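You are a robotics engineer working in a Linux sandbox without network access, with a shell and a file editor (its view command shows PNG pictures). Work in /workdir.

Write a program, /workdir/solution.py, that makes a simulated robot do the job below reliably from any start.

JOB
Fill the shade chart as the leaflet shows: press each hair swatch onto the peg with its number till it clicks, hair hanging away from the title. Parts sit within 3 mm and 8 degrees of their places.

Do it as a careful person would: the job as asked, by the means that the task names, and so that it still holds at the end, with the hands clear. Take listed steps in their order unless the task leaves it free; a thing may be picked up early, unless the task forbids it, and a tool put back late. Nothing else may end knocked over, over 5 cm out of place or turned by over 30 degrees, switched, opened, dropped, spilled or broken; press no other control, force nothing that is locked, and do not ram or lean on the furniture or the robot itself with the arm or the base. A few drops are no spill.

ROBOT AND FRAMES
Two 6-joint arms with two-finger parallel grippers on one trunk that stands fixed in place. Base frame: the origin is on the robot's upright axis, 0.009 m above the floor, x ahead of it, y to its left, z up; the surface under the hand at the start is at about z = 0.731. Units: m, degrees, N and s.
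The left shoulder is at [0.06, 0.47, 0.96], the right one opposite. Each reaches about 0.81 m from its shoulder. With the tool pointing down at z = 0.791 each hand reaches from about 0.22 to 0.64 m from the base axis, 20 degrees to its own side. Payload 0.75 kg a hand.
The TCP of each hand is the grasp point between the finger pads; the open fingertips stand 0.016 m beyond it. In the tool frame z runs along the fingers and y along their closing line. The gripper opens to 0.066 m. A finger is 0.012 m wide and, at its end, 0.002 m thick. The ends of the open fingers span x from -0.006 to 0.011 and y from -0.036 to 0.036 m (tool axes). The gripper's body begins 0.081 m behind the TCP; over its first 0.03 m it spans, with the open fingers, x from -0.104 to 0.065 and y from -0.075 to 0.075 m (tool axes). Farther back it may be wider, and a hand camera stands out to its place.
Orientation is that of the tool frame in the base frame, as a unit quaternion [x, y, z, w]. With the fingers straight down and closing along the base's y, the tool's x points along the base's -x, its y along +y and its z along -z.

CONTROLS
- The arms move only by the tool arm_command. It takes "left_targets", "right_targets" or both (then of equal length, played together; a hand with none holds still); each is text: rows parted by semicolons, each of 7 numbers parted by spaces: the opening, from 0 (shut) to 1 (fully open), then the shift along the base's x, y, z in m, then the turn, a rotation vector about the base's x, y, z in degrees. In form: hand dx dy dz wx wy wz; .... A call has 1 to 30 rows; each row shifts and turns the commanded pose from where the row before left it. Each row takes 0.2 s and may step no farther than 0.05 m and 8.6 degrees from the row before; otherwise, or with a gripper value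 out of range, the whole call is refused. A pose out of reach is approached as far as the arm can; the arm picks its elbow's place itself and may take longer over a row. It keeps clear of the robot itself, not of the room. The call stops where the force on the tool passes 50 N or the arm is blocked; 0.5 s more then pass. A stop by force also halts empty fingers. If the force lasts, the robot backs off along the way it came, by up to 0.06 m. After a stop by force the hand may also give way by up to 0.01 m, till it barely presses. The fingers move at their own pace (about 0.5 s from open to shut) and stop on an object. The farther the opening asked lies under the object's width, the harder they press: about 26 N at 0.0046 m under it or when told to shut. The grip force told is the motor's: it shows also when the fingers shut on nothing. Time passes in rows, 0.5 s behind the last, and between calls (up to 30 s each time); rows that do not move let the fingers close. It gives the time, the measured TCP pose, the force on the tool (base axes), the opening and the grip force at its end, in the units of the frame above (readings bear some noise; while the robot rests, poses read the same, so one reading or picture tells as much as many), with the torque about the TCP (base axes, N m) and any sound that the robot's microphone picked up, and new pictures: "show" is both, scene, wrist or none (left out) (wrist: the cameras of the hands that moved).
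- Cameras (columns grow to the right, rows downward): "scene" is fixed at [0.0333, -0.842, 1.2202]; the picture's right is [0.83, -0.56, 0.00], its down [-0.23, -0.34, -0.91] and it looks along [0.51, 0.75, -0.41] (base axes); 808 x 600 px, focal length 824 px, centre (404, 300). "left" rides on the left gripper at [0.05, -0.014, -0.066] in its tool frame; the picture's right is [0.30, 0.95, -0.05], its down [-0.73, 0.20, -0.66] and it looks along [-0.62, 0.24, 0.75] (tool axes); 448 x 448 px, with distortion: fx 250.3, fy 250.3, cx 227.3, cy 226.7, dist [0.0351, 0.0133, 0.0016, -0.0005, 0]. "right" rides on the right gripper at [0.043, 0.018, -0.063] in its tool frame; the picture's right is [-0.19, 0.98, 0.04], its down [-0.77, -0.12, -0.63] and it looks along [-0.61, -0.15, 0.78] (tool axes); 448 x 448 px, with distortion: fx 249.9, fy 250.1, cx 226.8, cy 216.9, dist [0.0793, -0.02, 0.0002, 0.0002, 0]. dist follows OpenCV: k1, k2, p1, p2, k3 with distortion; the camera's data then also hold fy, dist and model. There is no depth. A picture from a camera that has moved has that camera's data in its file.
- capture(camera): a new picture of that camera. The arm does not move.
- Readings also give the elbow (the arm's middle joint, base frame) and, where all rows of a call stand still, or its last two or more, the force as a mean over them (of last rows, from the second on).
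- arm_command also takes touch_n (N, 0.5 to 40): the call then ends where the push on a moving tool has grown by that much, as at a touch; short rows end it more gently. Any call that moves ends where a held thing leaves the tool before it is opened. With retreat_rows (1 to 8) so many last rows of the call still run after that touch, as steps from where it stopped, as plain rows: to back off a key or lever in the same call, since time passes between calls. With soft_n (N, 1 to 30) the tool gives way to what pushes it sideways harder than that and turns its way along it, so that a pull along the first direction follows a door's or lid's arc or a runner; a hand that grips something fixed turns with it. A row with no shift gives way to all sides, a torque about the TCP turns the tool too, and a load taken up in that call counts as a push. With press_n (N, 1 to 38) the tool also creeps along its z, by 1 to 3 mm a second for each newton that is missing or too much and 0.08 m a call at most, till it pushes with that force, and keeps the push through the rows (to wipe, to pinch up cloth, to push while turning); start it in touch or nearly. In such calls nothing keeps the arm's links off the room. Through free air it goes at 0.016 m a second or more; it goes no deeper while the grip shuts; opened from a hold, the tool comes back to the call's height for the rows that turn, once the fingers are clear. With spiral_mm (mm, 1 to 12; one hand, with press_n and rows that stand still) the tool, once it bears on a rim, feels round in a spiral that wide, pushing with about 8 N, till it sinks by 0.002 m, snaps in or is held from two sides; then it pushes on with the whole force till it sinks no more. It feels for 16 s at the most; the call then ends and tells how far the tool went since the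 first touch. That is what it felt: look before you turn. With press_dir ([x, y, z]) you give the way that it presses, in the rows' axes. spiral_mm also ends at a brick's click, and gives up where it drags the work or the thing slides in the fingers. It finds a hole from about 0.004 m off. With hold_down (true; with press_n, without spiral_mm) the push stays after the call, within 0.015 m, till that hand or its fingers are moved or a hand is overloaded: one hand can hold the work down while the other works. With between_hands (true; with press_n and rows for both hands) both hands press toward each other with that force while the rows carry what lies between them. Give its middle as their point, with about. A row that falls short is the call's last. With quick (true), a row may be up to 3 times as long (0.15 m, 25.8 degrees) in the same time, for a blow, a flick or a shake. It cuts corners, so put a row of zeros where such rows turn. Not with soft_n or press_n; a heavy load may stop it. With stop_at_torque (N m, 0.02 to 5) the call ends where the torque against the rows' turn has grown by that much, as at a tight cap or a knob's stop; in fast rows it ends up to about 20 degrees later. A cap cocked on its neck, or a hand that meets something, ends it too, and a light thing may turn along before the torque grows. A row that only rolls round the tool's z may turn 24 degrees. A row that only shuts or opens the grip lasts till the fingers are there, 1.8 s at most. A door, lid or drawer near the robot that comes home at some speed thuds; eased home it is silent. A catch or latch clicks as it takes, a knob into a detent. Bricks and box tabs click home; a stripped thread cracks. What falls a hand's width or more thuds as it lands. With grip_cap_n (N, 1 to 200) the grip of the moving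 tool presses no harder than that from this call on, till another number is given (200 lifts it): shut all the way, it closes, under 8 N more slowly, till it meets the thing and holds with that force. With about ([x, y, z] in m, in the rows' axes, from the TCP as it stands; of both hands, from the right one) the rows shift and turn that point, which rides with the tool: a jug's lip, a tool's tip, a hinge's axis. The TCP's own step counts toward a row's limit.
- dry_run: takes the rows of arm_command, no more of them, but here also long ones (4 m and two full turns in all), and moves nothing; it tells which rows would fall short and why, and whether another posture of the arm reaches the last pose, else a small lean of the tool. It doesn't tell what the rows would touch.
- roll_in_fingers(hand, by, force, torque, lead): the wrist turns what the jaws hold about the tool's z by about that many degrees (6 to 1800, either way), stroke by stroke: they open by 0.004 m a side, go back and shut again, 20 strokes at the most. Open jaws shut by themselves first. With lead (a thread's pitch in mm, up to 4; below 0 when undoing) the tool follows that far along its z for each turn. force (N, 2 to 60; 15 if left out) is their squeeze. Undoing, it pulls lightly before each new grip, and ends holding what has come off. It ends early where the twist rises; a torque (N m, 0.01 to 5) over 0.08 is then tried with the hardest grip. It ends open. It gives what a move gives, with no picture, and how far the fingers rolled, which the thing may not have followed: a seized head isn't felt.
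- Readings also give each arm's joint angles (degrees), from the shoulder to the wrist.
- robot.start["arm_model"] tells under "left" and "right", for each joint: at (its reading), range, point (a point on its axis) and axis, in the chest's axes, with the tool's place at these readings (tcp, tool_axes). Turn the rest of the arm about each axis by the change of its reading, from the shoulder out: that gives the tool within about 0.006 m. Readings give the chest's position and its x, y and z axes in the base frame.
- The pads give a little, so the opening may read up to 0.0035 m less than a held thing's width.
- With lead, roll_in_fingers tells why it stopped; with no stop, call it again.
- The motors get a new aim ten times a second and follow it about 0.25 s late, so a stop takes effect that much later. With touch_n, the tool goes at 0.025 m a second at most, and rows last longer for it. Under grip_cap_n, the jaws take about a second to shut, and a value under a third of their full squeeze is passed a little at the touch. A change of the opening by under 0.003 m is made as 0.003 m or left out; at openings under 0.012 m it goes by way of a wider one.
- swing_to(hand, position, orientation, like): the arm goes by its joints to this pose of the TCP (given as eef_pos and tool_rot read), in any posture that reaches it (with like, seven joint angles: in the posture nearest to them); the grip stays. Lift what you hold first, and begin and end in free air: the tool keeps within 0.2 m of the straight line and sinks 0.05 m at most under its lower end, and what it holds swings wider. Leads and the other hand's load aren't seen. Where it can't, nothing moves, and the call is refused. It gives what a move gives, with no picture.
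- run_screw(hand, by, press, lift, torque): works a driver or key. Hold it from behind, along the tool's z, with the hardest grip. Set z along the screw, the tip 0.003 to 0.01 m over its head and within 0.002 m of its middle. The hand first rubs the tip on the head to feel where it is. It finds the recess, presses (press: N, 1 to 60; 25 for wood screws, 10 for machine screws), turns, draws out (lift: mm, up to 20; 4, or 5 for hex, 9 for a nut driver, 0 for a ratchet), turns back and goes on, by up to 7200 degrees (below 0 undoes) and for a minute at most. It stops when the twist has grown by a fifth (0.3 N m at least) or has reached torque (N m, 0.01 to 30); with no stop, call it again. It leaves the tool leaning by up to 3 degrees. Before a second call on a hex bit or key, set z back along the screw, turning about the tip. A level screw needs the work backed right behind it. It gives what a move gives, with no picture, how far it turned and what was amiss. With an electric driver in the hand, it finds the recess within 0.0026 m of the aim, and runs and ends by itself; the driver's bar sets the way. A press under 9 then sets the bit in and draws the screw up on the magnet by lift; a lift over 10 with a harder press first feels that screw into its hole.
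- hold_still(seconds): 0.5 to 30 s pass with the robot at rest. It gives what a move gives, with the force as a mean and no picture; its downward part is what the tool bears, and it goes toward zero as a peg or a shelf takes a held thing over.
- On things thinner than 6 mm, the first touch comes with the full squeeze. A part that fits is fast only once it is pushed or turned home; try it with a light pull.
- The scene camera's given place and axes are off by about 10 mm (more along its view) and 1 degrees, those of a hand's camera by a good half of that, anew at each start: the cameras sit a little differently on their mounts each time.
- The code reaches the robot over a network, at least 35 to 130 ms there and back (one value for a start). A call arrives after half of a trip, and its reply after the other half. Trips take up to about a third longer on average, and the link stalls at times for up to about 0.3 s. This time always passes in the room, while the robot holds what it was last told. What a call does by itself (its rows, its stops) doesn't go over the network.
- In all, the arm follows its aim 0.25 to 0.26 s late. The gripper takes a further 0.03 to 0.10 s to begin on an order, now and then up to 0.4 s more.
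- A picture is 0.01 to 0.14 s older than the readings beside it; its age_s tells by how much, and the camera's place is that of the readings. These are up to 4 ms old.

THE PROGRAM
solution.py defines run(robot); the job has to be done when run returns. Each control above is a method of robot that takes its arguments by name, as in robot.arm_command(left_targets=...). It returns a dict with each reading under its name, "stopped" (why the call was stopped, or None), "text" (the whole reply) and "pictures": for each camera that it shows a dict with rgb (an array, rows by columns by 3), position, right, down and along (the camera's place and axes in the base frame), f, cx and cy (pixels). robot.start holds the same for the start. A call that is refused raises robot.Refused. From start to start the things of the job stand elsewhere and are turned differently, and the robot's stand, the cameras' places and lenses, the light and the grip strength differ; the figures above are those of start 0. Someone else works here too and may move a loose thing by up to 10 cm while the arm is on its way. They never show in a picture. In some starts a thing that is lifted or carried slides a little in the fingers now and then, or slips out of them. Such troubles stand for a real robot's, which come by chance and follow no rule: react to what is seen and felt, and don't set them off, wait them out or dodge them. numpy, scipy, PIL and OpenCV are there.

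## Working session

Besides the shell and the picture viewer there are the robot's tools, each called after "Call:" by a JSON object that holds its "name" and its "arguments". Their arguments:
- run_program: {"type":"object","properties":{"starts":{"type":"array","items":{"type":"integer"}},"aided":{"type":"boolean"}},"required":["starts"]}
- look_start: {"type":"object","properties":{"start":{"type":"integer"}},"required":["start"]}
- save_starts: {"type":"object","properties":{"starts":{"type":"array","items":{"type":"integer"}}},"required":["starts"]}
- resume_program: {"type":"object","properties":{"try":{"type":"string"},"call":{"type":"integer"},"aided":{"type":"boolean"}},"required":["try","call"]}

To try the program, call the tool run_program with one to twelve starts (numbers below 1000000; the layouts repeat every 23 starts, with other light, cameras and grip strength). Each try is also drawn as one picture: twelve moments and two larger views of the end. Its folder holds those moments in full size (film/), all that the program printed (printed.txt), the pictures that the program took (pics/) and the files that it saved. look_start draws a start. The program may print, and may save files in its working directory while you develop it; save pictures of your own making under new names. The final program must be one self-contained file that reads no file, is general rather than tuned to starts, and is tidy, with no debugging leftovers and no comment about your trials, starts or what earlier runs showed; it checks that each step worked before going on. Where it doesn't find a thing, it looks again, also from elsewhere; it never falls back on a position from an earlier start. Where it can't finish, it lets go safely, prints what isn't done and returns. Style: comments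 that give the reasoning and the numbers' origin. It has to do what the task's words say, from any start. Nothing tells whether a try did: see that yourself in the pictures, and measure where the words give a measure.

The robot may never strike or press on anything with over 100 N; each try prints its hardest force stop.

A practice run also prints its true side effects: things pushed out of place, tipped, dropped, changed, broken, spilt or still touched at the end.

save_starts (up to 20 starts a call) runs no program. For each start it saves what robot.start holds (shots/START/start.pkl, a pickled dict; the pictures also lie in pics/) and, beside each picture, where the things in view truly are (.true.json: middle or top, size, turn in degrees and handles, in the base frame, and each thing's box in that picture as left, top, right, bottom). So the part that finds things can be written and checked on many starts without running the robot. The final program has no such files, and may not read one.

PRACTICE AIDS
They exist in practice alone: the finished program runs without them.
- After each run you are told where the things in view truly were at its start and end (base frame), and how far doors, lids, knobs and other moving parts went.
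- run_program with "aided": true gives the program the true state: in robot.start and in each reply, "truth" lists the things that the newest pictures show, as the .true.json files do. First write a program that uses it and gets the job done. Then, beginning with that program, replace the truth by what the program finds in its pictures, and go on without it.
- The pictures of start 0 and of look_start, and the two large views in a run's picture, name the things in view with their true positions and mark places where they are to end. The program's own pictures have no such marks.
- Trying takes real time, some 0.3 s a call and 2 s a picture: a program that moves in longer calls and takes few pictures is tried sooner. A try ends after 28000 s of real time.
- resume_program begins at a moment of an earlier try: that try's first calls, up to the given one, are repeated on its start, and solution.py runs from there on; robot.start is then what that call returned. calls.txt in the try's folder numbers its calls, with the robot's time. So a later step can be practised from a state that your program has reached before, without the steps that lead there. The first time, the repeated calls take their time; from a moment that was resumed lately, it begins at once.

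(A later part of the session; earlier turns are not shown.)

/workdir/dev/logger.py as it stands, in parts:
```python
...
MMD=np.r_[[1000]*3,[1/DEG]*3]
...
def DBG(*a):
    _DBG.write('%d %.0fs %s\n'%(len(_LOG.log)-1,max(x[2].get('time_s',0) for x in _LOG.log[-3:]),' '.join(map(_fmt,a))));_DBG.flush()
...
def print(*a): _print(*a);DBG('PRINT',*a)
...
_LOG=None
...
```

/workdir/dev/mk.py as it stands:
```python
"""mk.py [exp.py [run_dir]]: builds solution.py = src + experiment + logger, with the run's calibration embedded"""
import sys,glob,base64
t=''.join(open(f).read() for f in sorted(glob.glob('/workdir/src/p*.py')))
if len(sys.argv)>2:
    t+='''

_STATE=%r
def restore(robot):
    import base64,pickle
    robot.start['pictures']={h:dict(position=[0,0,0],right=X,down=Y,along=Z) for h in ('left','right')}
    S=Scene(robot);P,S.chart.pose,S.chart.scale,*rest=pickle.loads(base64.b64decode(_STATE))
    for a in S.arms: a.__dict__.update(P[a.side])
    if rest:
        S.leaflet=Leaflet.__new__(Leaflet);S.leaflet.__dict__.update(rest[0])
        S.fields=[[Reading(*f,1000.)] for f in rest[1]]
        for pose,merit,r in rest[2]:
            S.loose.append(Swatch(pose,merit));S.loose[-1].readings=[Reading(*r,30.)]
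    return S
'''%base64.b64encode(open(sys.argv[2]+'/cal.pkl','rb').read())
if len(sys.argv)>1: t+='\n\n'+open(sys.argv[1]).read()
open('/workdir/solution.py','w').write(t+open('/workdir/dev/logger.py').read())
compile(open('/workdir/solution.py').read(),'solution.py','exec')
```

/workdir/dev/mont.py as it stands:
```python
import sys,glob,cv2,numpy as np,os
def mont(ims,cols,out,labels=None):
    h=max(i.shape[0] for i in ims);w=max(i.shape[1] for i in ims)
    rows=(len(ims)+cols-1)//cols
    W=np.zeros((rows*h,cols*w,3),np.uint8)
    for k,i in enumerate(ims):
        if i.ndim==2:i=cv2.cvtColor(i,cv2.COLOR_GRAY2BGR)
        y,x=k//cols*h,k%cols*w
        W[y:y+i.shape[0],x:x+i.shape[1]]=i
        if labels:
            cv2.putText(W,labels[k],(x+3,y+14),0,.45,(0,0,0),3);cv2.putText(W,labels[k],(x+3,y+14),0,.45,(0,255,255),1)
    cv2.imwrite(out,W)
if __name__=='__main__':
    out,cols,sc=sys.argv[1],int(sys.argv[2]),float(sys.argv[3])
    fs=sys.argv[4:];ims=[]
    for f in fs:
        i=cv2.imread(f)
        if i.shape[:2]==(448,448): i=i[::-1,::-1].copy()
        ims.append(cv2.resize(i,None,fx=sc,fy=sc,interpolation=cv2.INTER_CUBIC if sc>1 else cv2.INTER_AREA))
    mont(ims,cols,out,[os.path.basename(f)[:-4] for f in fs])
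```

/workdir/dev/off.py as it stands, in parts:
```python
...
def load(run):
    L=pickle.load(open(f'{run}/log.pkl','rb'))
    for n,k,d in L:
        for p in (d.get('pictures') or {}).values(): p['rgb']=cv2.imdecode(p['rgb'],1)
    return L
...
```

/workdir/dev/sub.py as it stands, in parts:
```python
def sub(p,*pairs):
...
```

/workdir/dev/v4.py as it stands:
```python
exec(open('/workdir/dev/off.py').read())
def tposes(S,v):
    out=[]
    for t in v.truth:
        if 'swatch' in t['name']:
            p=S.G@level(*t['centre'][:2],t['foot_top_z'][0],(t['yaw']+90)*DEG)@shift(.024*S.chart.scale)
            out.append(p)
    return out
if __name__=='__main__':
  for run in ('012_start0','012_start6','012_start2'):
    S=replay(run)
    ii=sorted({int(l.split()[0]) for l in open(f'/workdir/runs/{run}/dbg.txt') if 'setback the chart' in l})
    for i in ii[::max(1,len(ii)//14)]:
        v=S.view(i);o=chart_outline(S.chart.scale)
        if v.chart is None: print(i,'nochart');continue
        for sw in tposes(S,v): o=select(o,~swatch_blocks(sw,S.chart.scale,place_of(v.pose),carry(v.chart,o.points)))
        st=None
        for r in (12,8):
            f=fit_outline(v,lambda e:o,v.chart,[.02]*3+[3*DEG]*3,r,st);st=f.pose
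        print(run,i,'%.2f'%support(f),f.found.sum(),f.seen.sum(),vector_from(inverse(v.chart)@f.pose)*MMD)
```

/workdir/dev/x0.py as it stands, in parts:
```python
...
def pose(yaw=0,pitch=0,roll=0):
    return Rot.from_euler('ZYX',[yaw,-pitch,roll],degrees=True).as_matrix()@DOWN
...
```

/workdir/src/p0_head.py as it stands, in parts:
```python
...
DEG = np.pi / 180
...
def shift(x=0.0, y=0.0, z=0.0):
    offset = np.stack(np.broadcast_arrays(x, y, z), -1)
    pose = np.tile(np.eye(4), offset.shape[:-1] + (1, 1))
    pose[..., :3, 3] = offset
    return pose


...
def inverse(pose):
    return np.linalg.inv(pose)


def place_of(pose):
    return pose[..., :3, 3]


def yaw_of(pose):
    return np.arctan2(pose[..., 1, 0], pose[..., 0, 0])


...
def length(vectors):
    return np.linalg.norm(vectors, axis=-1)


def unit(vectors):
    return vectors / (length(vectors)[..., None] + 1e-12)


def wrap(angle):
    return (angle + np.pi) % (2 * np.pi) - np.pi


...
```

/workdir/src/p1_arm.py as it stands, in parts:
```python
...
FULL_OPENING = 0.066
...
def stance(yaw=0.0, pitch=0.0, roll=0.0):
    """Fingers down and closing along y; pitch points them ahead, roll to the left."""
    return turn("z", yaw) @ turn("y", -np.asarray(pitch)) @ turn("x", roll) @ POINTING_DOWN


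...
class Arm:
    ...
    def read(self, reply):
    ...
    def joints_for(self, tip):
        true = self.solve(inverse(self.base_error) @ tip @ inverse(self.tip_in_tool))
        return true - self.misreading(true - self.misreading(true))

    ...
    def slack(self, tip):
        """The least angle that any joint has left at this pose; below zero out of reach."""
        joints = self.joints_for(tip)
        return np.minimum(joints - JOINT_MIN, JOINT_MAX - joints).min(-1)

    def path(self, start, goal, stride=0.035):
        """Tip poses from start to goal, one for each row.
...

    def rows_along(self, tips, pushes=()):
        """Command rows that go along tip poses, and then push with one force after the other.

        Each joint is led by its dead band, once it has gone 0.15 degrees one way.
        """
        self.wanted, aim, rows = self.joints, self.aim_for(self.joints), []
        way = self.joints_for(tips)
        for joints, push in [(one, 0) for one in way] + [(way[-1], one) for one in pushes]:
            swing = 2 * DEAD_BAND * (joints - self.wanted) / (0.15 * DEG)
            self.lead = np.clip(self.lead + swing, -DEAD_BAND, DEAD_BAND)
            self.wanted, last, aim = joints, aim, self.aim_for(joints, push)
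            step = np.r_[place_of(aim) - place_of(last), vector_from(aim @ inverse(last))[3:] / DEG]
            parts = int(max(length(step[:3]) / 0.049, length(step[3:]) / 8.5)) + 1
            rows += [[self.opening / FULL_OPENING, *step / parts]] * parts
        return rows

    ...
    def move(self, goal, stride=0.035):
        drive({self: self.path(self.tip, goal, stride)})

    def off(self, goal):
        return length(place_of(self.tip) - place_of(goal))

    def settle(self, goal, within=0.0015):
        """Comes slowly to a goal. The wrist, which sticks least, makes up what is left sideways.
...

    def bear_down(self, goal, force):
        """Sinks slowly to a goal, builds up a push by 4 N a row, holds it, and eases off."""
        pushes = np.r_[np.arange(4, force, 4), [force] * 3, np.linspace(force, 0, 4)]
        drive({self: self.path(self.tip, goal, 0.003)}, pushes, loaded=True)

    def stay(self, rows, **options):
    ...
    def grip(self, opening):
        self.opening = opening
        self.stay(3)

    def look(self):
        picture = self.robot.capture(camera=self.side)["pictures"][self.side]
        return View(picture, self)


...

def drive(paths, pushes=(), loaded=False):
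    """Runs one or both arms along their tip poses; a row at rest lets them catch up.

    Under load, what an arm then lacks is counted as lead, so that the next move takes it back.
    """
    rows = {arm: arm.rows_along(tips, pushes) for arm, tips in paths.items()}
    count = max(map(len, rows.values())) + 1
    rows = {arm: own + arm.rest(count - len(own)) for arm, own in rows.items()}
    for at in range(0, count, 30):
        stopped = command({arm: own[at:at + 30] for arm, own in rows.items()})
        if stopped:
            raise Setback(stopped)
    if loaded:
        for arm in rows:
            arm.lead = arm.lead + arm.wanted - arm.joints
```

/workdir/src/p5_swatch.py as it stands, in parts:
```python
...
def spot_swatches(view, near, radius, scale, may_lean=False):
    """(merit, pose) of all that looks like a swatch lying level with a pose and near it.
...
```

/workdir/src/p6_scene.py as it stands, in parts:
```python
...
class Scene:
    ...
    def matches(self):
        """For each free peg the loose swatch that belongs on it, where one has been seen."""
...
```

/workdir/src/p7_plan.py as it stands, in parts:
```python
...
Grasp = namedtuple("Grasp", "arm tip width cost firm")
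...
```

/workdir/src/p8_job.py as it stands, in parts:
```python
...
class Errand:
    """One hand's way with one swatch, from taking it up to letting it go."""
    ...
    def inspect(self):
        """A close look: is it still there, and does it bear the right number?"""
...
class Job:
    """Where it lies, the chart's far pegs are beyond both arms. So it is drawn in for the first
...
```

```bash
cd /workdir && ls runs/017_start11 | head; grep -v 'approach\|settle' runs/017_start11/dbg.txt | head -70; cat dev/v7.py; cat dev/off.py
```

```text
calls.txt
dbg.txt
film
film.png
log.pkl
pics
printed.txt
solution.py
3 81s    inspect 1.35 [-0.5  0.2  0.   0.   0.   0.3]
3 81s MOVED [-0.5  0.2  0.   0.   0.   0.3]
8 88s    grip 0 21.6
11 91s TEST -20 0 0 200 21.6 21.6 31.3 [ 1.2 -1.9 -0.2]
14 95s    grip 57.5 57.3
17 98s    inspect 1.38 [ 0.1 -2.5  0.   0.   0.   0.3]
17 98s MOVED [ 0.1 -2.5  0.   0.   0.   0.3]
22 105s    grip 0 25.3
25 108s TEST -30 0 0 200 25.3 25.3 30.9 [ 1.4 -1.4 -0. ]
28 112s    grip 58.4 57.4
31 116s    inspect 1.41 [-0.3 -0.   0.   0.   0.   1.1]
31 116s MOVED [-0.3 -0.   0.   0.   0.   1.1]
36 122s STOP stopped in row 1 (left hand): the force on the tool passed its limit at 50 N (the readings are from after the stop); the commanded pose is now the measured one
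36 122s    grip 0 23.9
39 125s TEST -40 0 0 200 23.9 5.2 31.3 [1.5 0.6 3.6]
41 128s STOP stopped in row 5 (left hand): the force on the tool passed its limit at 50 N (the readings are from after the stop); the commanded pose is now the measured one
41 128s SETBACK stopped in row 5 (left hand): the force on the tool passed its limit at 50 N (the readings are from after the stop); the commanded pose is now the measured one
43 132s    grip 57.9 58
46 135s SETBACK the swatch is not where it was
62 194s SETBACK the swatch is not where it was
68 206s STOP stopped in row 5 (left hand): the force on the tool passed its limit at 50 N (the readings are from after the stop); the commanded pose is now the measured one
68 206s SETBACK stopped in row 5 (left hand): the force on the tool passed its limit at 50 N (the readings are from after the stop); the commanded pose is now the measured one
70 208s    grip 57.4 57.4
93 287s SETBACK the swatch is not where it was
115 366s SETBACK the swatch is not where it was
117 374s STOP stopped in row 23 (left hand): the force on the tool passed its limit at 50 N (the readings are from after the stop); the commanded pose is now the measured one
117 374s SETBACK stopped in row 23 (left hand): the force on the tool passed its limit at 50 N (the readings are from after the stop); the commanded pose is now the measured one
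119 376s    grip 57.9 58
142 457s SETBACK the swatch is not where it was
199 647s SETBACK its swatch is nowhere to be seen
214 700s SETBACK the fingers do not get down to it
216 702s    grip 59.1 58.9
255 837s SETBACK the swatch is not where it was
258 844s SETBACK the swatch is not where it was
271 861s SETBACK the fingers do not get down to it
273 863s    grip 57.9 57.5
277 872s SETBACK the swatch is not where it was
334 1076s SETBACK its swatch is nowhere to be seen
356 1110s SETBACK the fingers do not get down to it
358 1113s    grip 58.9 59.4
417 1320s SETBACK its swatch is nowhere to be seen
454 1461s SETBACK the swatch is not where it was
467 1494s SETBACK the fingers do not get down to it
469 1496s    grip 57.9 58
492 1590s SETBACK the swatch is not where it was
528 1728s SETBACK the swatch is not where it was
541 1748s SETBACK the fingers do not get down to it
543 1750s    grip 57.9 58
601 1960s SETBACK its swatch is nowhere to be seen
659 2164s SETBACK its swatch is nowhere to be seen
674 2195s SETBACK the fingers do not get down to it
676 2198s    grip 57.9 58
714 2338s SETBACK the swatch is not where it was
715 2346s STOP stopped in row 4 (left hand): the force on the tool passed its limit at 66 N (the readings are from after the stop); the commanded pose is now the measured one
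715 2346s SETBACK stopped in row 4 (left hand): the force on the tool passed its limit at 66 N (the readings are from after the stop); the commanded pose is now the measured one
718 2349s STOP stopped in row 1 (left hand): the force on the tool passed its limit at 50 N (the readings are from after the stop); the commanded pose is now the measured one
718 2349s SETBACK stopped in row 1 (left hand): the force on the tool passed its limit at 50 N (the readings are from after the stop); the commanded pose is now the measured one
720 2351s    grip 57.7 57.5
778 2555s SETBACK its swatch is nowhere to be seen
815 2691s SETBACK the swatch is not where it was
828 2712s SETBACK the fingers do not get down to it
830 2715s    grip 57.5 57.4
888 2922s SETBACK its swatch is nowhere to be seen
925 3059s SETBACK the swatch is not where it was
938 3090s SETBACK the fingers do not get down to it
940 3093s    grip 59.1 58.7
998 3304s SETBACK its swatch is nowhere to be seen
1056 3503s SETBACK its swatch is nowhere to be seen
1071 3542s SETBACK the fingers do not get down to it
1073 3544s    grip 59.3 58.7
exec(open('/workdir/dev/v4.py').read().split("if __name__")[0])
S=replay(sys.argv[1]);ims=[];lab=[]
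for a in sys.argv[2:]:
    lo,hi=map(int,(a+'-'+a).split('-')[:2])
    for i in S.caps:
        if lo<=i<=hi: ims.append(draw(S.view(i),[],1));lab.append(str(i))
mont(ims,4,'/workdir/v/m.png',lab)
import sys,pickle,glob,json,time,os
sys.path.insert(0,'/workdir/dev')
from mont import mont
for f in sorted(glob.glob('/workdir/src/p*.py')): exec(compile(open(f).read(),f,'exec'))
np.set_printoptions(precision=2,suppress=True,linewidth=220)
class FakeRobot: pass
def load(run):
    L=pickle.load(open(f'{run}/log.pkl','rb'))
    for n,k,d in L:
        for p in (d.get('pictures') or {}).values(): p['rgb']=cv2.imdecode(p['rgb'],1)
    return L
def survey(s):
    L=load(f'/workdir/runs/006_start{s}');r=FakeRobot();r.start=L[0][2]
    arms={h:Arm(r,h) for h in ('left','right')};V=[]
    for n,k,d in L[1:]:
        if n=='capture':
            V.append(View(d['pictures'][k['camera']],arms[k['camera']]));V[-1].truth=d['truth']
        else:
            for a in arms.values(): a.read(d)
    return arms,V,r.start['truth'],L
STARTS=[1,2,3,4,5,6,7,8,9,10,11,23]
def calibrated(s):
    arms,V,truth,L=survey(s);P,pose,scale=pickle.load(open('/workdir/dev/cal.pkl','rb'))[s]
    for h,a in arms.items(): a.__dict__.update(P[h])
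    for v in V: v.locate()
    chart=Chart();chart.pose,chart.scale=pose,scale
    return arms,V,chart,truth,L
MMD=np.r_[[1000]*3,[1/DEG]*3]
def replay(run):
    run=glob.glob(f'/workdir/runs/{run}')[0]
    L=pickle.load(open(f'{run}/log.pkl','rb'));r=FakeRobot();r.start=L[0][2];S=Scene(r)
    P,S.chart.pose,S.chart.scale,*rest=pickle.load(open(f'{run}/cal.pkl','rb'))
    for a in S.arms: a.__dict__.update(P[a.side])
    S.leaflet=Leaflet.__new__(Leaflet);S.leaflet.__dict__.update(rest[0]);S.fields=[[Reading(*f,1000.)] for f in rest[1]]
    S.log=L;S.caps=[i for i,x in enumerate(L) if x[0]=='capture' and x[1]['camera']!='scene']
    if 'truth' in r.start:
        c=[t for t in r.start['truth'] if t['name']=='shade chart'][0]
        S.G=S.chart.pose@inverse(level(*c['centre'][:2],c['foot_top_z'][0]+.016*S.chart.scale,(c['yaw']+90)*DEG))
    def view(i):
        h=L[i][1]['camera'];a=S.arms[h=='right'];j=i
        while h+'_eef_pos' not in L[j][2]: j-=1
        a.read(L[j][2]);p=dict(L[i][2]['pictures'][h]);p['rgb']=cv2.imdecode(p['rgb'],1);v=View(p,a);v.truth=L[i][2].get('truth')
        c=[t for t in v.truth or [] if t['name']=='shade chart']
        v.chart=flatten(S.G@level(*c[0]['centre'],(c[0]['yaw']+90)*DEG),S.chart.pose[2,3]) if c else None
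        return v
    S.view=view
    return S
def draw(v,fits=(),k=1):
    im=cv2.resize(v.picture['rgb'][...,::-1].astype(np.uint8),None,fx=k,fy=k,interpolation=cv2.INTER_CUBIC)
    for f in fits:
        for u,s,g in zip(v.pixels(carry(f.pose,f.outline.points)),f.seen,f.found):
            cv2.circle(im,tuple(((u+.5)*k-.5).round().astype(int).tolist()),1,(0,255,0) if g else (0,0,255) if s else (255,128,0),-1)
    return im[::-1,::-1].copy()
```

```bash
cd /workdir && cat > dev/v8.py <<'E'
import sys,pickle,cv2,numpy as np
sys.path.insert(0,'/workdir/dev')
from mont import mont
L=pickle.load(open(sys.argv[1]+'/log.pkl','rb'));ims=[];lab=[]
for a in sys.argv[2:]:
    lo,hi=map(int,(a+'-'+a).split('-')[:2])
    for i in range(lo,hi+1):
        if L[i][0]=='capture':
            p=list(L[i][2]['pictures'].values())[0];ims.append(cv2.imdecode(p['rgb'],1)[::-1,::-1,::-1].copy());lab.append(str(i))
mont(ims,4,'/workdir/v/m.png',lab)
E
python3 dev/v8.py runs/017_start11 31-62; python3 - <<'E'
import pickle,numpy as np
L=pickle.load(open('/workdir/runs/017_start11/log.pkl','rb'))
for i in range(32,46):
    d=L[i][2]
    if 'left_eef_pos' in d: print(i,L[i][0],d['left_eef_pos'],d['left_wrist_force'],d['left_grip_width'],d['left_finger_force'],d['stopped'])
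E
```

```text
32 arm_command [0.4923, 0.2449, 0.8075] [1.4, -2.3, 3.1] 0.0659 0.1 None
33 arm_command [0.4977, 0.2469, 0.777] [-8.6, 4.7, 3.5] 0.0449 0.1 None
34 arm_command [0.4947, 0.2445, 0.7742] [-7.5, 3.8, 2.1] 0.0449 0.0 None
35 arm_command [0.4957, 0.2457, 0.7565] [-12.8, 7.3, 8.6] 0.0444 0.1 None
36 arm_command [0.4967, 0.2461, 0.7581] [1.4, 0.0, 8.3] 0.0239 30.8 stopped in row 1 (left hand): the force on the tool passed its limit at 50 N (the readings are from after the stop); the commanded pose is now the measured one
37 arm_command [0.4969, 0.246, 0.7581] [1.4, -1.5, 8.5] 0.0239 30.6 None
38 arm_command [0.4988, 0.2444, 0.7808] [0.9, -0.3, -6.7] 0.0052 31.3 None
40 arm_command [0.5013, 0.2384, 0.7761] [-14.4, 6.4, 25.2] 0.005 31.1 None
41 arm_command [0.5016, 0.2385, 0.7765] [-2.5, 2.2, 2.4] 0.005 31.0 stopped in row 5 (left hand): the force on the tool passed its limit at 50 N (the readings are from after the stop); the commanded pose is now the measured one
42 arm_command [0.5019, 0.2385, 0.7765] [1.8, 0.0, 2.1] 0.0449 0.1 None
43 arm_command [0.5014, 0.2382, 0.7765] [-5.6, 2.5, 2.4] 0.058 0.0 None
44 arm_command [0.5046, 0.236, 0.8369] [0.8, -0.4, -7.0] 0.058 0.1 None
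45 arm_command [0.4851, 0.2437, 0.8085] [2.3, -1.1, 3.4] 0.0659 0.0 None
```

View /workdir/v/m.png

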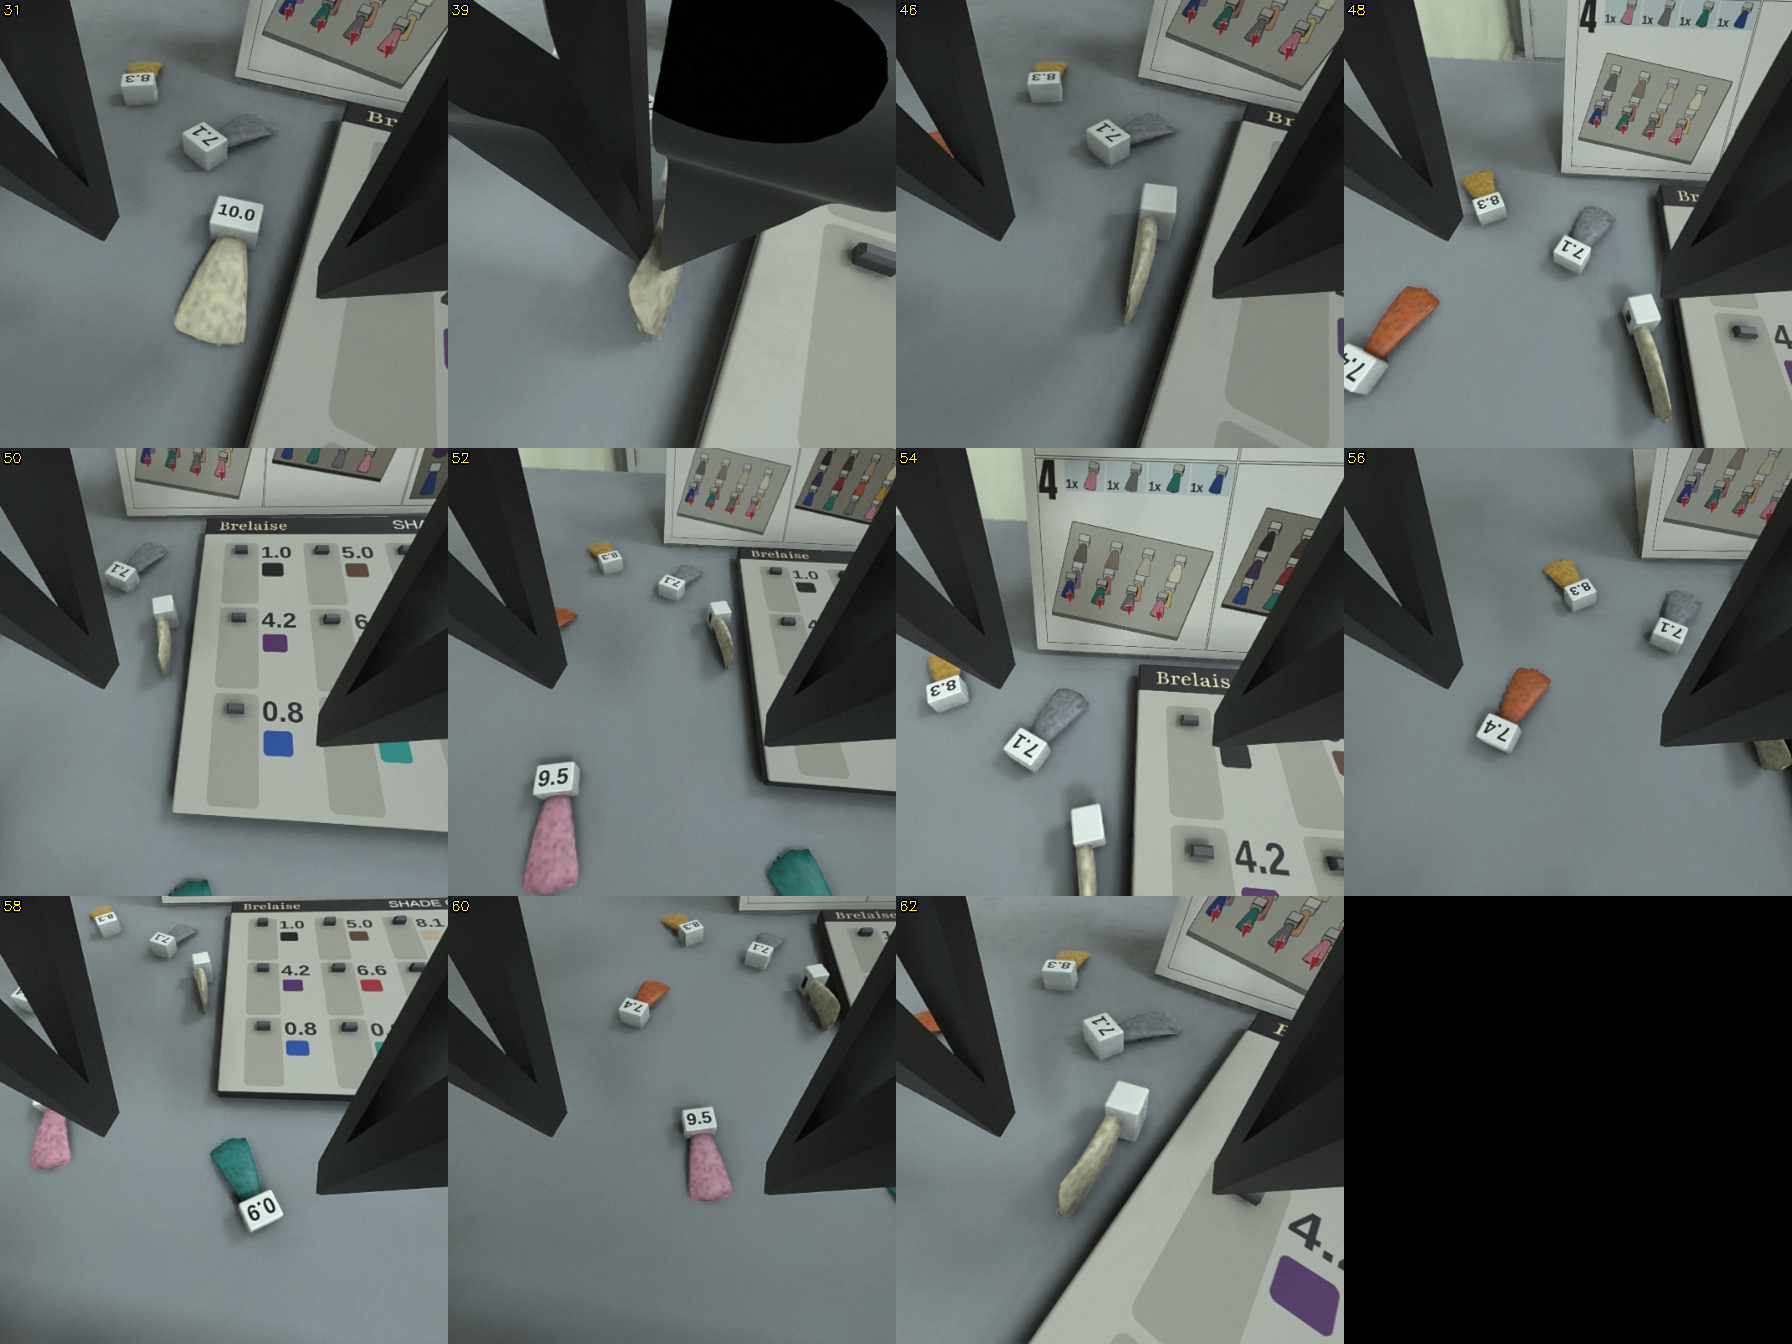

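```bash
cd /workdir && ls shots; cat dev/pl1.py; python3 - <<'E'
import json,glob,numpy as np
np.set_printoptions(precision=3,suppress=True,linewidth=200)
out=[]
for d in sorted(glob.glob('shots/*'),key=lambda s:int(s.split('/')[1])):
    T=None
    for f in glob.glob(d+'/pics/*scene*.true.json'):
        T=json.load(open(f))
    if isinstance(T,dict): T=T.get('things',T)
    for t in T:
        if 'swatch' in t['name']:
            c=np.array(t['centre']);y=np.radians(t['yaw']+90)
            clip=c[:2]+.024*np.array([np.cos(y),np.sin(y)])
            sh=np.array([.06,.47*np.sign(c[1])])
            out.append((int(d.split('/')[1]),*c,np.linalg.norm(c[:2]),np.linalg.norm(c[:2]-sh),np.linalg.norm(clip-sh),(np.degrees(y-np.arctan2(*(clip-sh)[::-1]))+180)%360-180,t['size'][2]))
o=np.array(out);print(len(o),o[:,1:].min(0),o[:,1:].max(0))
print(o[np.argsort(-o[:,5])][:30])
E
```

```text
0
1
10
11
2
3
4
5
6
7
8
9
exec(open('/workdir/dev/off.py').read())
LAY=pickle.load(open('/workdir/dev/lay.pkl','rb'))
def gs(g):
    y,n,r=Rotation.from_matrix((g.tip@POINTING_DOWN)[:3,:3]).as_euler('ZYX')/DEG
    return '%s(%d,%d%s%s)'%(g.arm.side[0].upper(),abs(round(y)),round(-n),',r%d'%round(r) if abs(r)>1 else '',',hair%d'%(g.tip[0,3]*1000) if g.tip[0,3]<-.02 else '')
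for s in STARTS[int(sys.argv[1])::2]:
    st,T=LAY[s];r=FakeRobot();r.start=st;S=Scene(r);ch=S.chart
    c=[t for t in T if t['name']=='shade chart'][0];l=[t for t in T if t['name']=='chart leaflet'][0]
    ch.scale=sc=c['size'][0]/.32;tz=c['foot_top_z'][0];ch.pose=home=level(*c['centre'][:2],tz+.016*sc,(c['yaw']+90)*DEG)
    S.leaflet=lf=Leaflet.__new__(Leaflet);lf.pose=level(*l['centre'][:2],tz,(l['yaw']+90)*DEG)@shift(-l['size'][1]/2);lf.half_width=l['size'][0]/2
    SW=[Swatch(level(*t['centre'][:2],tz,(t['yaw']+90)*DEG)@shift(.024*sc),1) for t in T if t['name']=='hair swatch'];S.loose=list(SW)
    P=Planner(S);work=shift(.375-home[0,3])@home;P.berths=[work];out=[];n=0;t0=time.time()
    for k,w in enumerate(SW):
        if P.leeway(w.pose)<0:
            g,spot=P.next_move(w,ch.seat(k,work if k<8 else home),[],True);w.pose=spot;out.append('clear%d:%s'%(k,gs(g)));n+=1
    ch.pose=work;P.berths=[home]
    for k,w in enumerate(SW):
        if k==8: ch.pose=shift(-.015)@home;P.berths=[]
        o='%d:'%k
        for i in range(5):
            try: g,spot=P.next_move(w,ch.seat(k),[],False)
            except Setback: o+='FAIL';break
            o+=gs(g)+('!%.1f'%P.crowding(w,g) if P.crowding(w,g) else '');n+=1
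            if spot is None: break
            w.pose=spot;o+='^' if spot[2,3]>tz+.005 else '>'
        S.loose.remove(w);ch.filled.add(k);out.append(o)
    print(s,n,'%.0fs'%(time.time()-t0),*out,flush=True)
144 [   0.301   -0.429    0.739    0.351    0.293    0.3   -178.347    0.016] [  0.735   0.416   0.749   0.799   0.716   0.737 179.193   0.018]
[[  11.       0.735   -0.23     0.745    0.77     0.716    0.737  -28.653    0.017]
 [   4.       0.694    0.184    0.74     0.718    0.696    0.716   32.226    0.016]
 [   1.       0.719   -0.259    0.748    0.764    0.692    0.668  175.075    0.018]
 [   6.       0.695   -0.202    0.741    0.724    0.689    0.695  -74.955    0.018]
 [   0.       0.73    -0.325    0.739    0.799    0.686    0.708  -21.477    0.016]
 [   5.       0.708    0.259    0.746    0.754    0.681    0.661 -149.953    0.016]
 [  11.       0.657   -0.146    0.745    0.673    0.679    0.699  -32.404    0.017]
 [   2.       0.692   -0.282    0.741    0.747    0.659    0.678  -38.274    0.018]
 [  10.       0.694    0.32     0.746    0.764    0.652    0.671   36.068    0.018]
 [   9.       0.665   -0.234    0.749    0.705    0.649    0.627  161.001    0.017]
 [   8.       0.682    0.286    0.745    0.74     0.649    0.628 -148.41     0.017]
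 [   3.       0.635    0.173    0.745    0.658    0.647    0.671    9.95     0.016]
 [   7.       0.654   -0.219    0.748    0.69     0.645    0.634  116.179    0.017]
 [   0.       0.611    0.136    0.739    0.626    0.644    0.62   179.193    0.016]
 [   8.       0.648    0.22     0.745    0.684    0.639    0.663   -8.643    0.017]
 [   0.       0.654    0.241    0.739    0.697    0.637    0.623 -124.129    0.016]
 [  10.       0.646    0.23     0.746    0.686    0.633    0.614 -143.434    0.018]
 [   2.       0.632    0.22     0.741    0.669    0.624    0.648    7.327    0.018]
 [   5.       0.664    0.313    0.746    0.734    0.624    0.647   17.894    0.016]
 [   4.       0.647    0.266    0.74     0.7      0.621    0.633   60.243    0.016]
 [   5.       0.628   -0.218    0.746    0.665    0.621    0.643  -25.956    0.016]
 [   7.       0.634    0.243    0.748    0.679    0.617    0.641   -4.257    0.017]
 [   3.       0.653    0.301    0.745    0.719    0.617    0.634   43.375    0.016]
 [  10.       0.62    -0.217    0.746    0.657    0.614    0.629  -52.536    0.018]
 [   1.       0.628   -0.238    0.748    0.672    0.614    0.627  -55.373    0.018]
 [   6.       0.644   -0.283    0.741    0.703    0.613    0.63   -44.192    0.018]
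 [   1.       0.654    0.352    0.748    0.743    0.606    0.629    7.923    0.018]
 [   6.       0.625    0.258    0.741    0.676    0.603    0.627   -0.416    0.018]
 [   1.       0.626    0.267    0.748    0.681    0.601    0.578 -165.705    0.018]
 [   2.       0.606   -0.223    0.741    0.646    0.599    0.623    6.403    0.018]]
```

```bash
cd /workdir && cat dev/sub.py; cp -r src src_bak3; python3 - <<'E'
exec(open('dev/sub.py').read())
sub('p1_arm.py','''    def rows_along(self, tips, pushes=()):
        """Command rows that go along tip poses, and then push with one force after the other.
''','''    def rows_along(self, tips, pushes):
        """Command rows that go along tip poses, with a downward push at each.
''','''        way = self.joints_for(tips)
        for joints, push in [(one, 0) for one in way] + [(way[-1], one) for one in pushes]:
''','''        for joints, push in zip(self.joints_for(tips), np.broadcast_to(pushes, len(tips))):
''','''    def bear_down(self, goal, force):
        """Sinks slowly to a goal, builds up a push by 4 N a row, holds it, and eases off."""
        pushes = np.r_[np.arange(4, force, 4), [force] * 3, np.linspace(force, 0, 4)]
        drive({self: self.path(self.tip, goal, 0.003)}, pushes, loaded=True)
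''','''    def bear_down(self, goal, force, draw=(0, 0)):
        """Sinks slowly to a goal, builds up a push by 4 N a row, keeps it up while it draws the
        tip aside, and eases off."""
        end = shift(*draw) @ goal
        steps = [(tip, 0) for tip in self.path(self.tip, goal, 0.003)]
        steps += [(goal, push) for push in [*range(4, force, 4), force, force]]
        steps += [(tip, force) for tip in self.path(goal, end, 0.004)]
        steps += [(end, push) for push in np.linspace(force, 0, 4)]
        tips, pushes = map(np.array, zip(*steps))
        drive({self: tips}, pushes, loaded=True)
''','def drive(paths, pushes=(), loaded=False):','def drive(paths, pushes=0.0, loaded=False):')
E
cat > dev/x5.py <<'E'
def run(robot):
    scene=restore(robot);job=Job(scene);chart=scene.chart;s=chart.scale
    M=scene.matches()
    def far(p): return -min(length((place_of(M[p].pose)-a.shoulder)[:2]) for a in scene.arms)
    pegs=sorted(M,key=far)
    for peg,(x,opening,force) in zip(pegs,[(-42,0,8),(-42,.014,8),(-50,0,8),(-35,0,5),(-42,0,12)]):
        w=M[peg];arm=scene.arms[int(w.pose[1,3]<0)]
        def tipfor():
            p=place_of(w.pose@shift(x/1000*s,0,.007+.004));d=unit((p-arm.shoulder)[:2])
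            return shift(*p)@stance(np.arctan2(d[1],d[0]),42*DEG),d
        tip,d=tipfor()
        g=Grasp(arm,inverse(w.pose)@tip,.03,0,False)
        e=Errand(scene,w,g,peg);e.inspect();p0=w.pose;tip,d=tipfor()
        DBG('TRY',peg,x,opening,force,p0,arm.slack(tip)/DEG,np.degrees(np.arctan2(d[1],d[0])))
        arm.opening=opening
        arm.settle(shift(z=.006)@tip,.003);arm.look()
        arm.bear_down(tip,force,-.04*d);arm.look()
        DBG('END',(place_of(arm.tip)-place_of(tip))*1000,_LOG.log[-2][2][arm.side+'_wrist_force'])
        arm.move(shift(z=.04)@arm.tip,.01)
        arm.grip(FULL_OPENING);v=arm.look()
        sp=spot_swatches(v,shift(*-.02*d)@p0,.04,s)
        DBG('MOVED',[(np.r_[place_of(p)-place_of(p0),0,0,wrap(yaw_of(p)-yaw_of(p0))]*MMD) for m,p in sp[:1]])
E
python3 dev/mk.py dev/x5.py runs/016_start11
```

```text
def sub(p,*pairs):
    p='/workdir/src/'+p;t=open(p).read()
    for a,b in zip(pairs[::2],pairs[1::2]):
        if isinstance(a,tuple):
            i=t.index(a[0]);j=t.index(a[1],i) if a[1] else len(t);t=t[:i]+b+t[j:];continue
        assert t.count(a)==1,(p,a,t.count(a))
        t=t.replace(a,b)
    open(p,'w').write(t)
```

Call:
{"name": "resume_program", "arguments": {"try": "016_start11", "call": 54}}

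```text
start 11: the program crashed; ended at 123 s after 31 calls; force stops 0; side effects: none; picture: runs/018_start11/film.png
truly, at the start (base frame, m): hair swatch middle [0.55, -0.148, 0.745], turned 113.0 degrees; hair swatch middle [0.735, -0.23, 0.745], turned -100.0 degrees; hair swatch middle [0.657, -0.146, 0.745], turned -95.0 degrees; hair swatch middle [0.508, 0.255, 0.745], turned -77.0 degrees; hair swatch middle [0.382, -0.231, 0.745], turned 115.0 degrees; hair swatch middle [0.465, -0.204, 0.745], turned -101.0 degrees; hair swatch middle [0.498, 0.416, 0.745], turned 77.0 degrees; hair swatch middle [0.629, 0.397, 0.745], turned 125.0 degrees; hair swatch middle [0.545, -0.259, 0.745], turned -53.0 degrees; hair swatch middle [0.32, 0.175, 0.745], turned 123.0 degrees; hair swatch middle [0.6, 0.295, 0.745], turned 71.0 degrees; hair swatch middle [0.34, 0.337, 0.745], turned -73.0 degrees; shade chart middle [0.539, 0.059, 0.749], turned -84.0 degrees
truly, at the end (base frame, m): hair swatch middle [0.495, -0.161, 0.745], turned 108.0 degrees; hair swatch middle [0.698, -0.244, 0.745], turned -101.0 degrees; hair swatch middle [0.621, -0.165, 0.745], turned -95.0 degrees; hair swatch middle [0.382, -0.231, 0.745], turned 115.0 degrees; hair swatch middle [0.465, -0.204, 0.745], turned -101.0 degrees; hair swatch middle [0.629, 0.397, 0.745], turned 125.0 degrees; hair swatch middle [0.545, -0.259, 0.745], turned -53.0 degrees; hair swatch middle [0.32, 0.175, 0.745], turned 123.0 degrees; hair swatch middle [0.6, 0.295, 0.745], turned 71.0 degrees; hair swatch middle [0.34, 0.337, 0.745], turned -73.0 degrees; shade chart middle [0.539, 0.059, 0.749], turned -84.0 degrees; chart leaflet middle [0.795, 0.116, 0.879], turned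 -84.0 degrees
Traceback (most recent call last):
  File "solution.py", line 1807, in run
    try: _run(r)
         ~~~~^^^
  File "solution.py", line 1743, in run
    e=Errand(scene,w,g,peg);e.inspect();p0=w.pose;tip,d=tipfor()
                            ~~~~~~~~~^^
  File "solution.py", line 1464, in inspect
    raise Setback("the swatch is not where it was")
<run_path>.Setback: the swatch is not where it was
```

```bash
cd /workdir && cat runs/018*/dbg.txt
```

```text
2 77s    inspect 1.42 [-0.2  0.5  0.   0.   0.   0.5]
2 77s TRY 1 -42 0 8 <751 -234 737 -10d> -0.62 20.5
3 80s      approach [-0.2  3.2  0.9]
4 81s    settle 2 [0.2 1.5 0.9]
7 86s END [-38.3 -15.   -2.3] [0.6, 0.5, -4.9]
9 89s    grip 66 65.8
10 89s MOVED [array([-35.8, -15. ,   0. ,   0. ,   0. ,  -0.9])]
12 91s    inspect 1.39 [-0.2  0.5  0.   0.   0.   0.8]
12 91s TRY 2 -42 0.014 8 <674 -149 737 -6d> -8.18 29.6
13 94s      approach [ 1.5 -0.4  0.4]
13 94s    settle 1 [ 1.5 -0.4  0.4]
16 99s END [-35.5 -19.9  -1.4] [6.2, 3.6, -6.4]
18 102s    grip 66 65.8
19 102s MOVED [array([-36.1, -18.2,   0. ,   0. ,   0. ,   1. ])]
21 104s    inspect 1.31 [-0.6 -0.2  0.   0.   0.   0. ]
21 104s TRY 0 -50 0 8 <520 -158 737 -157d> -17.3 33.2
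22 107s      approach [ 0.9 -2.6 -0.2]
22 107s    settle 1 [ 0.9 -2.6 -0.2]
25 112s END [-34.4 -22.3  -0.1] [8.9, 4.1, -6.7]
27 116s    grip 66 65.5
28 116s MOVED []
```

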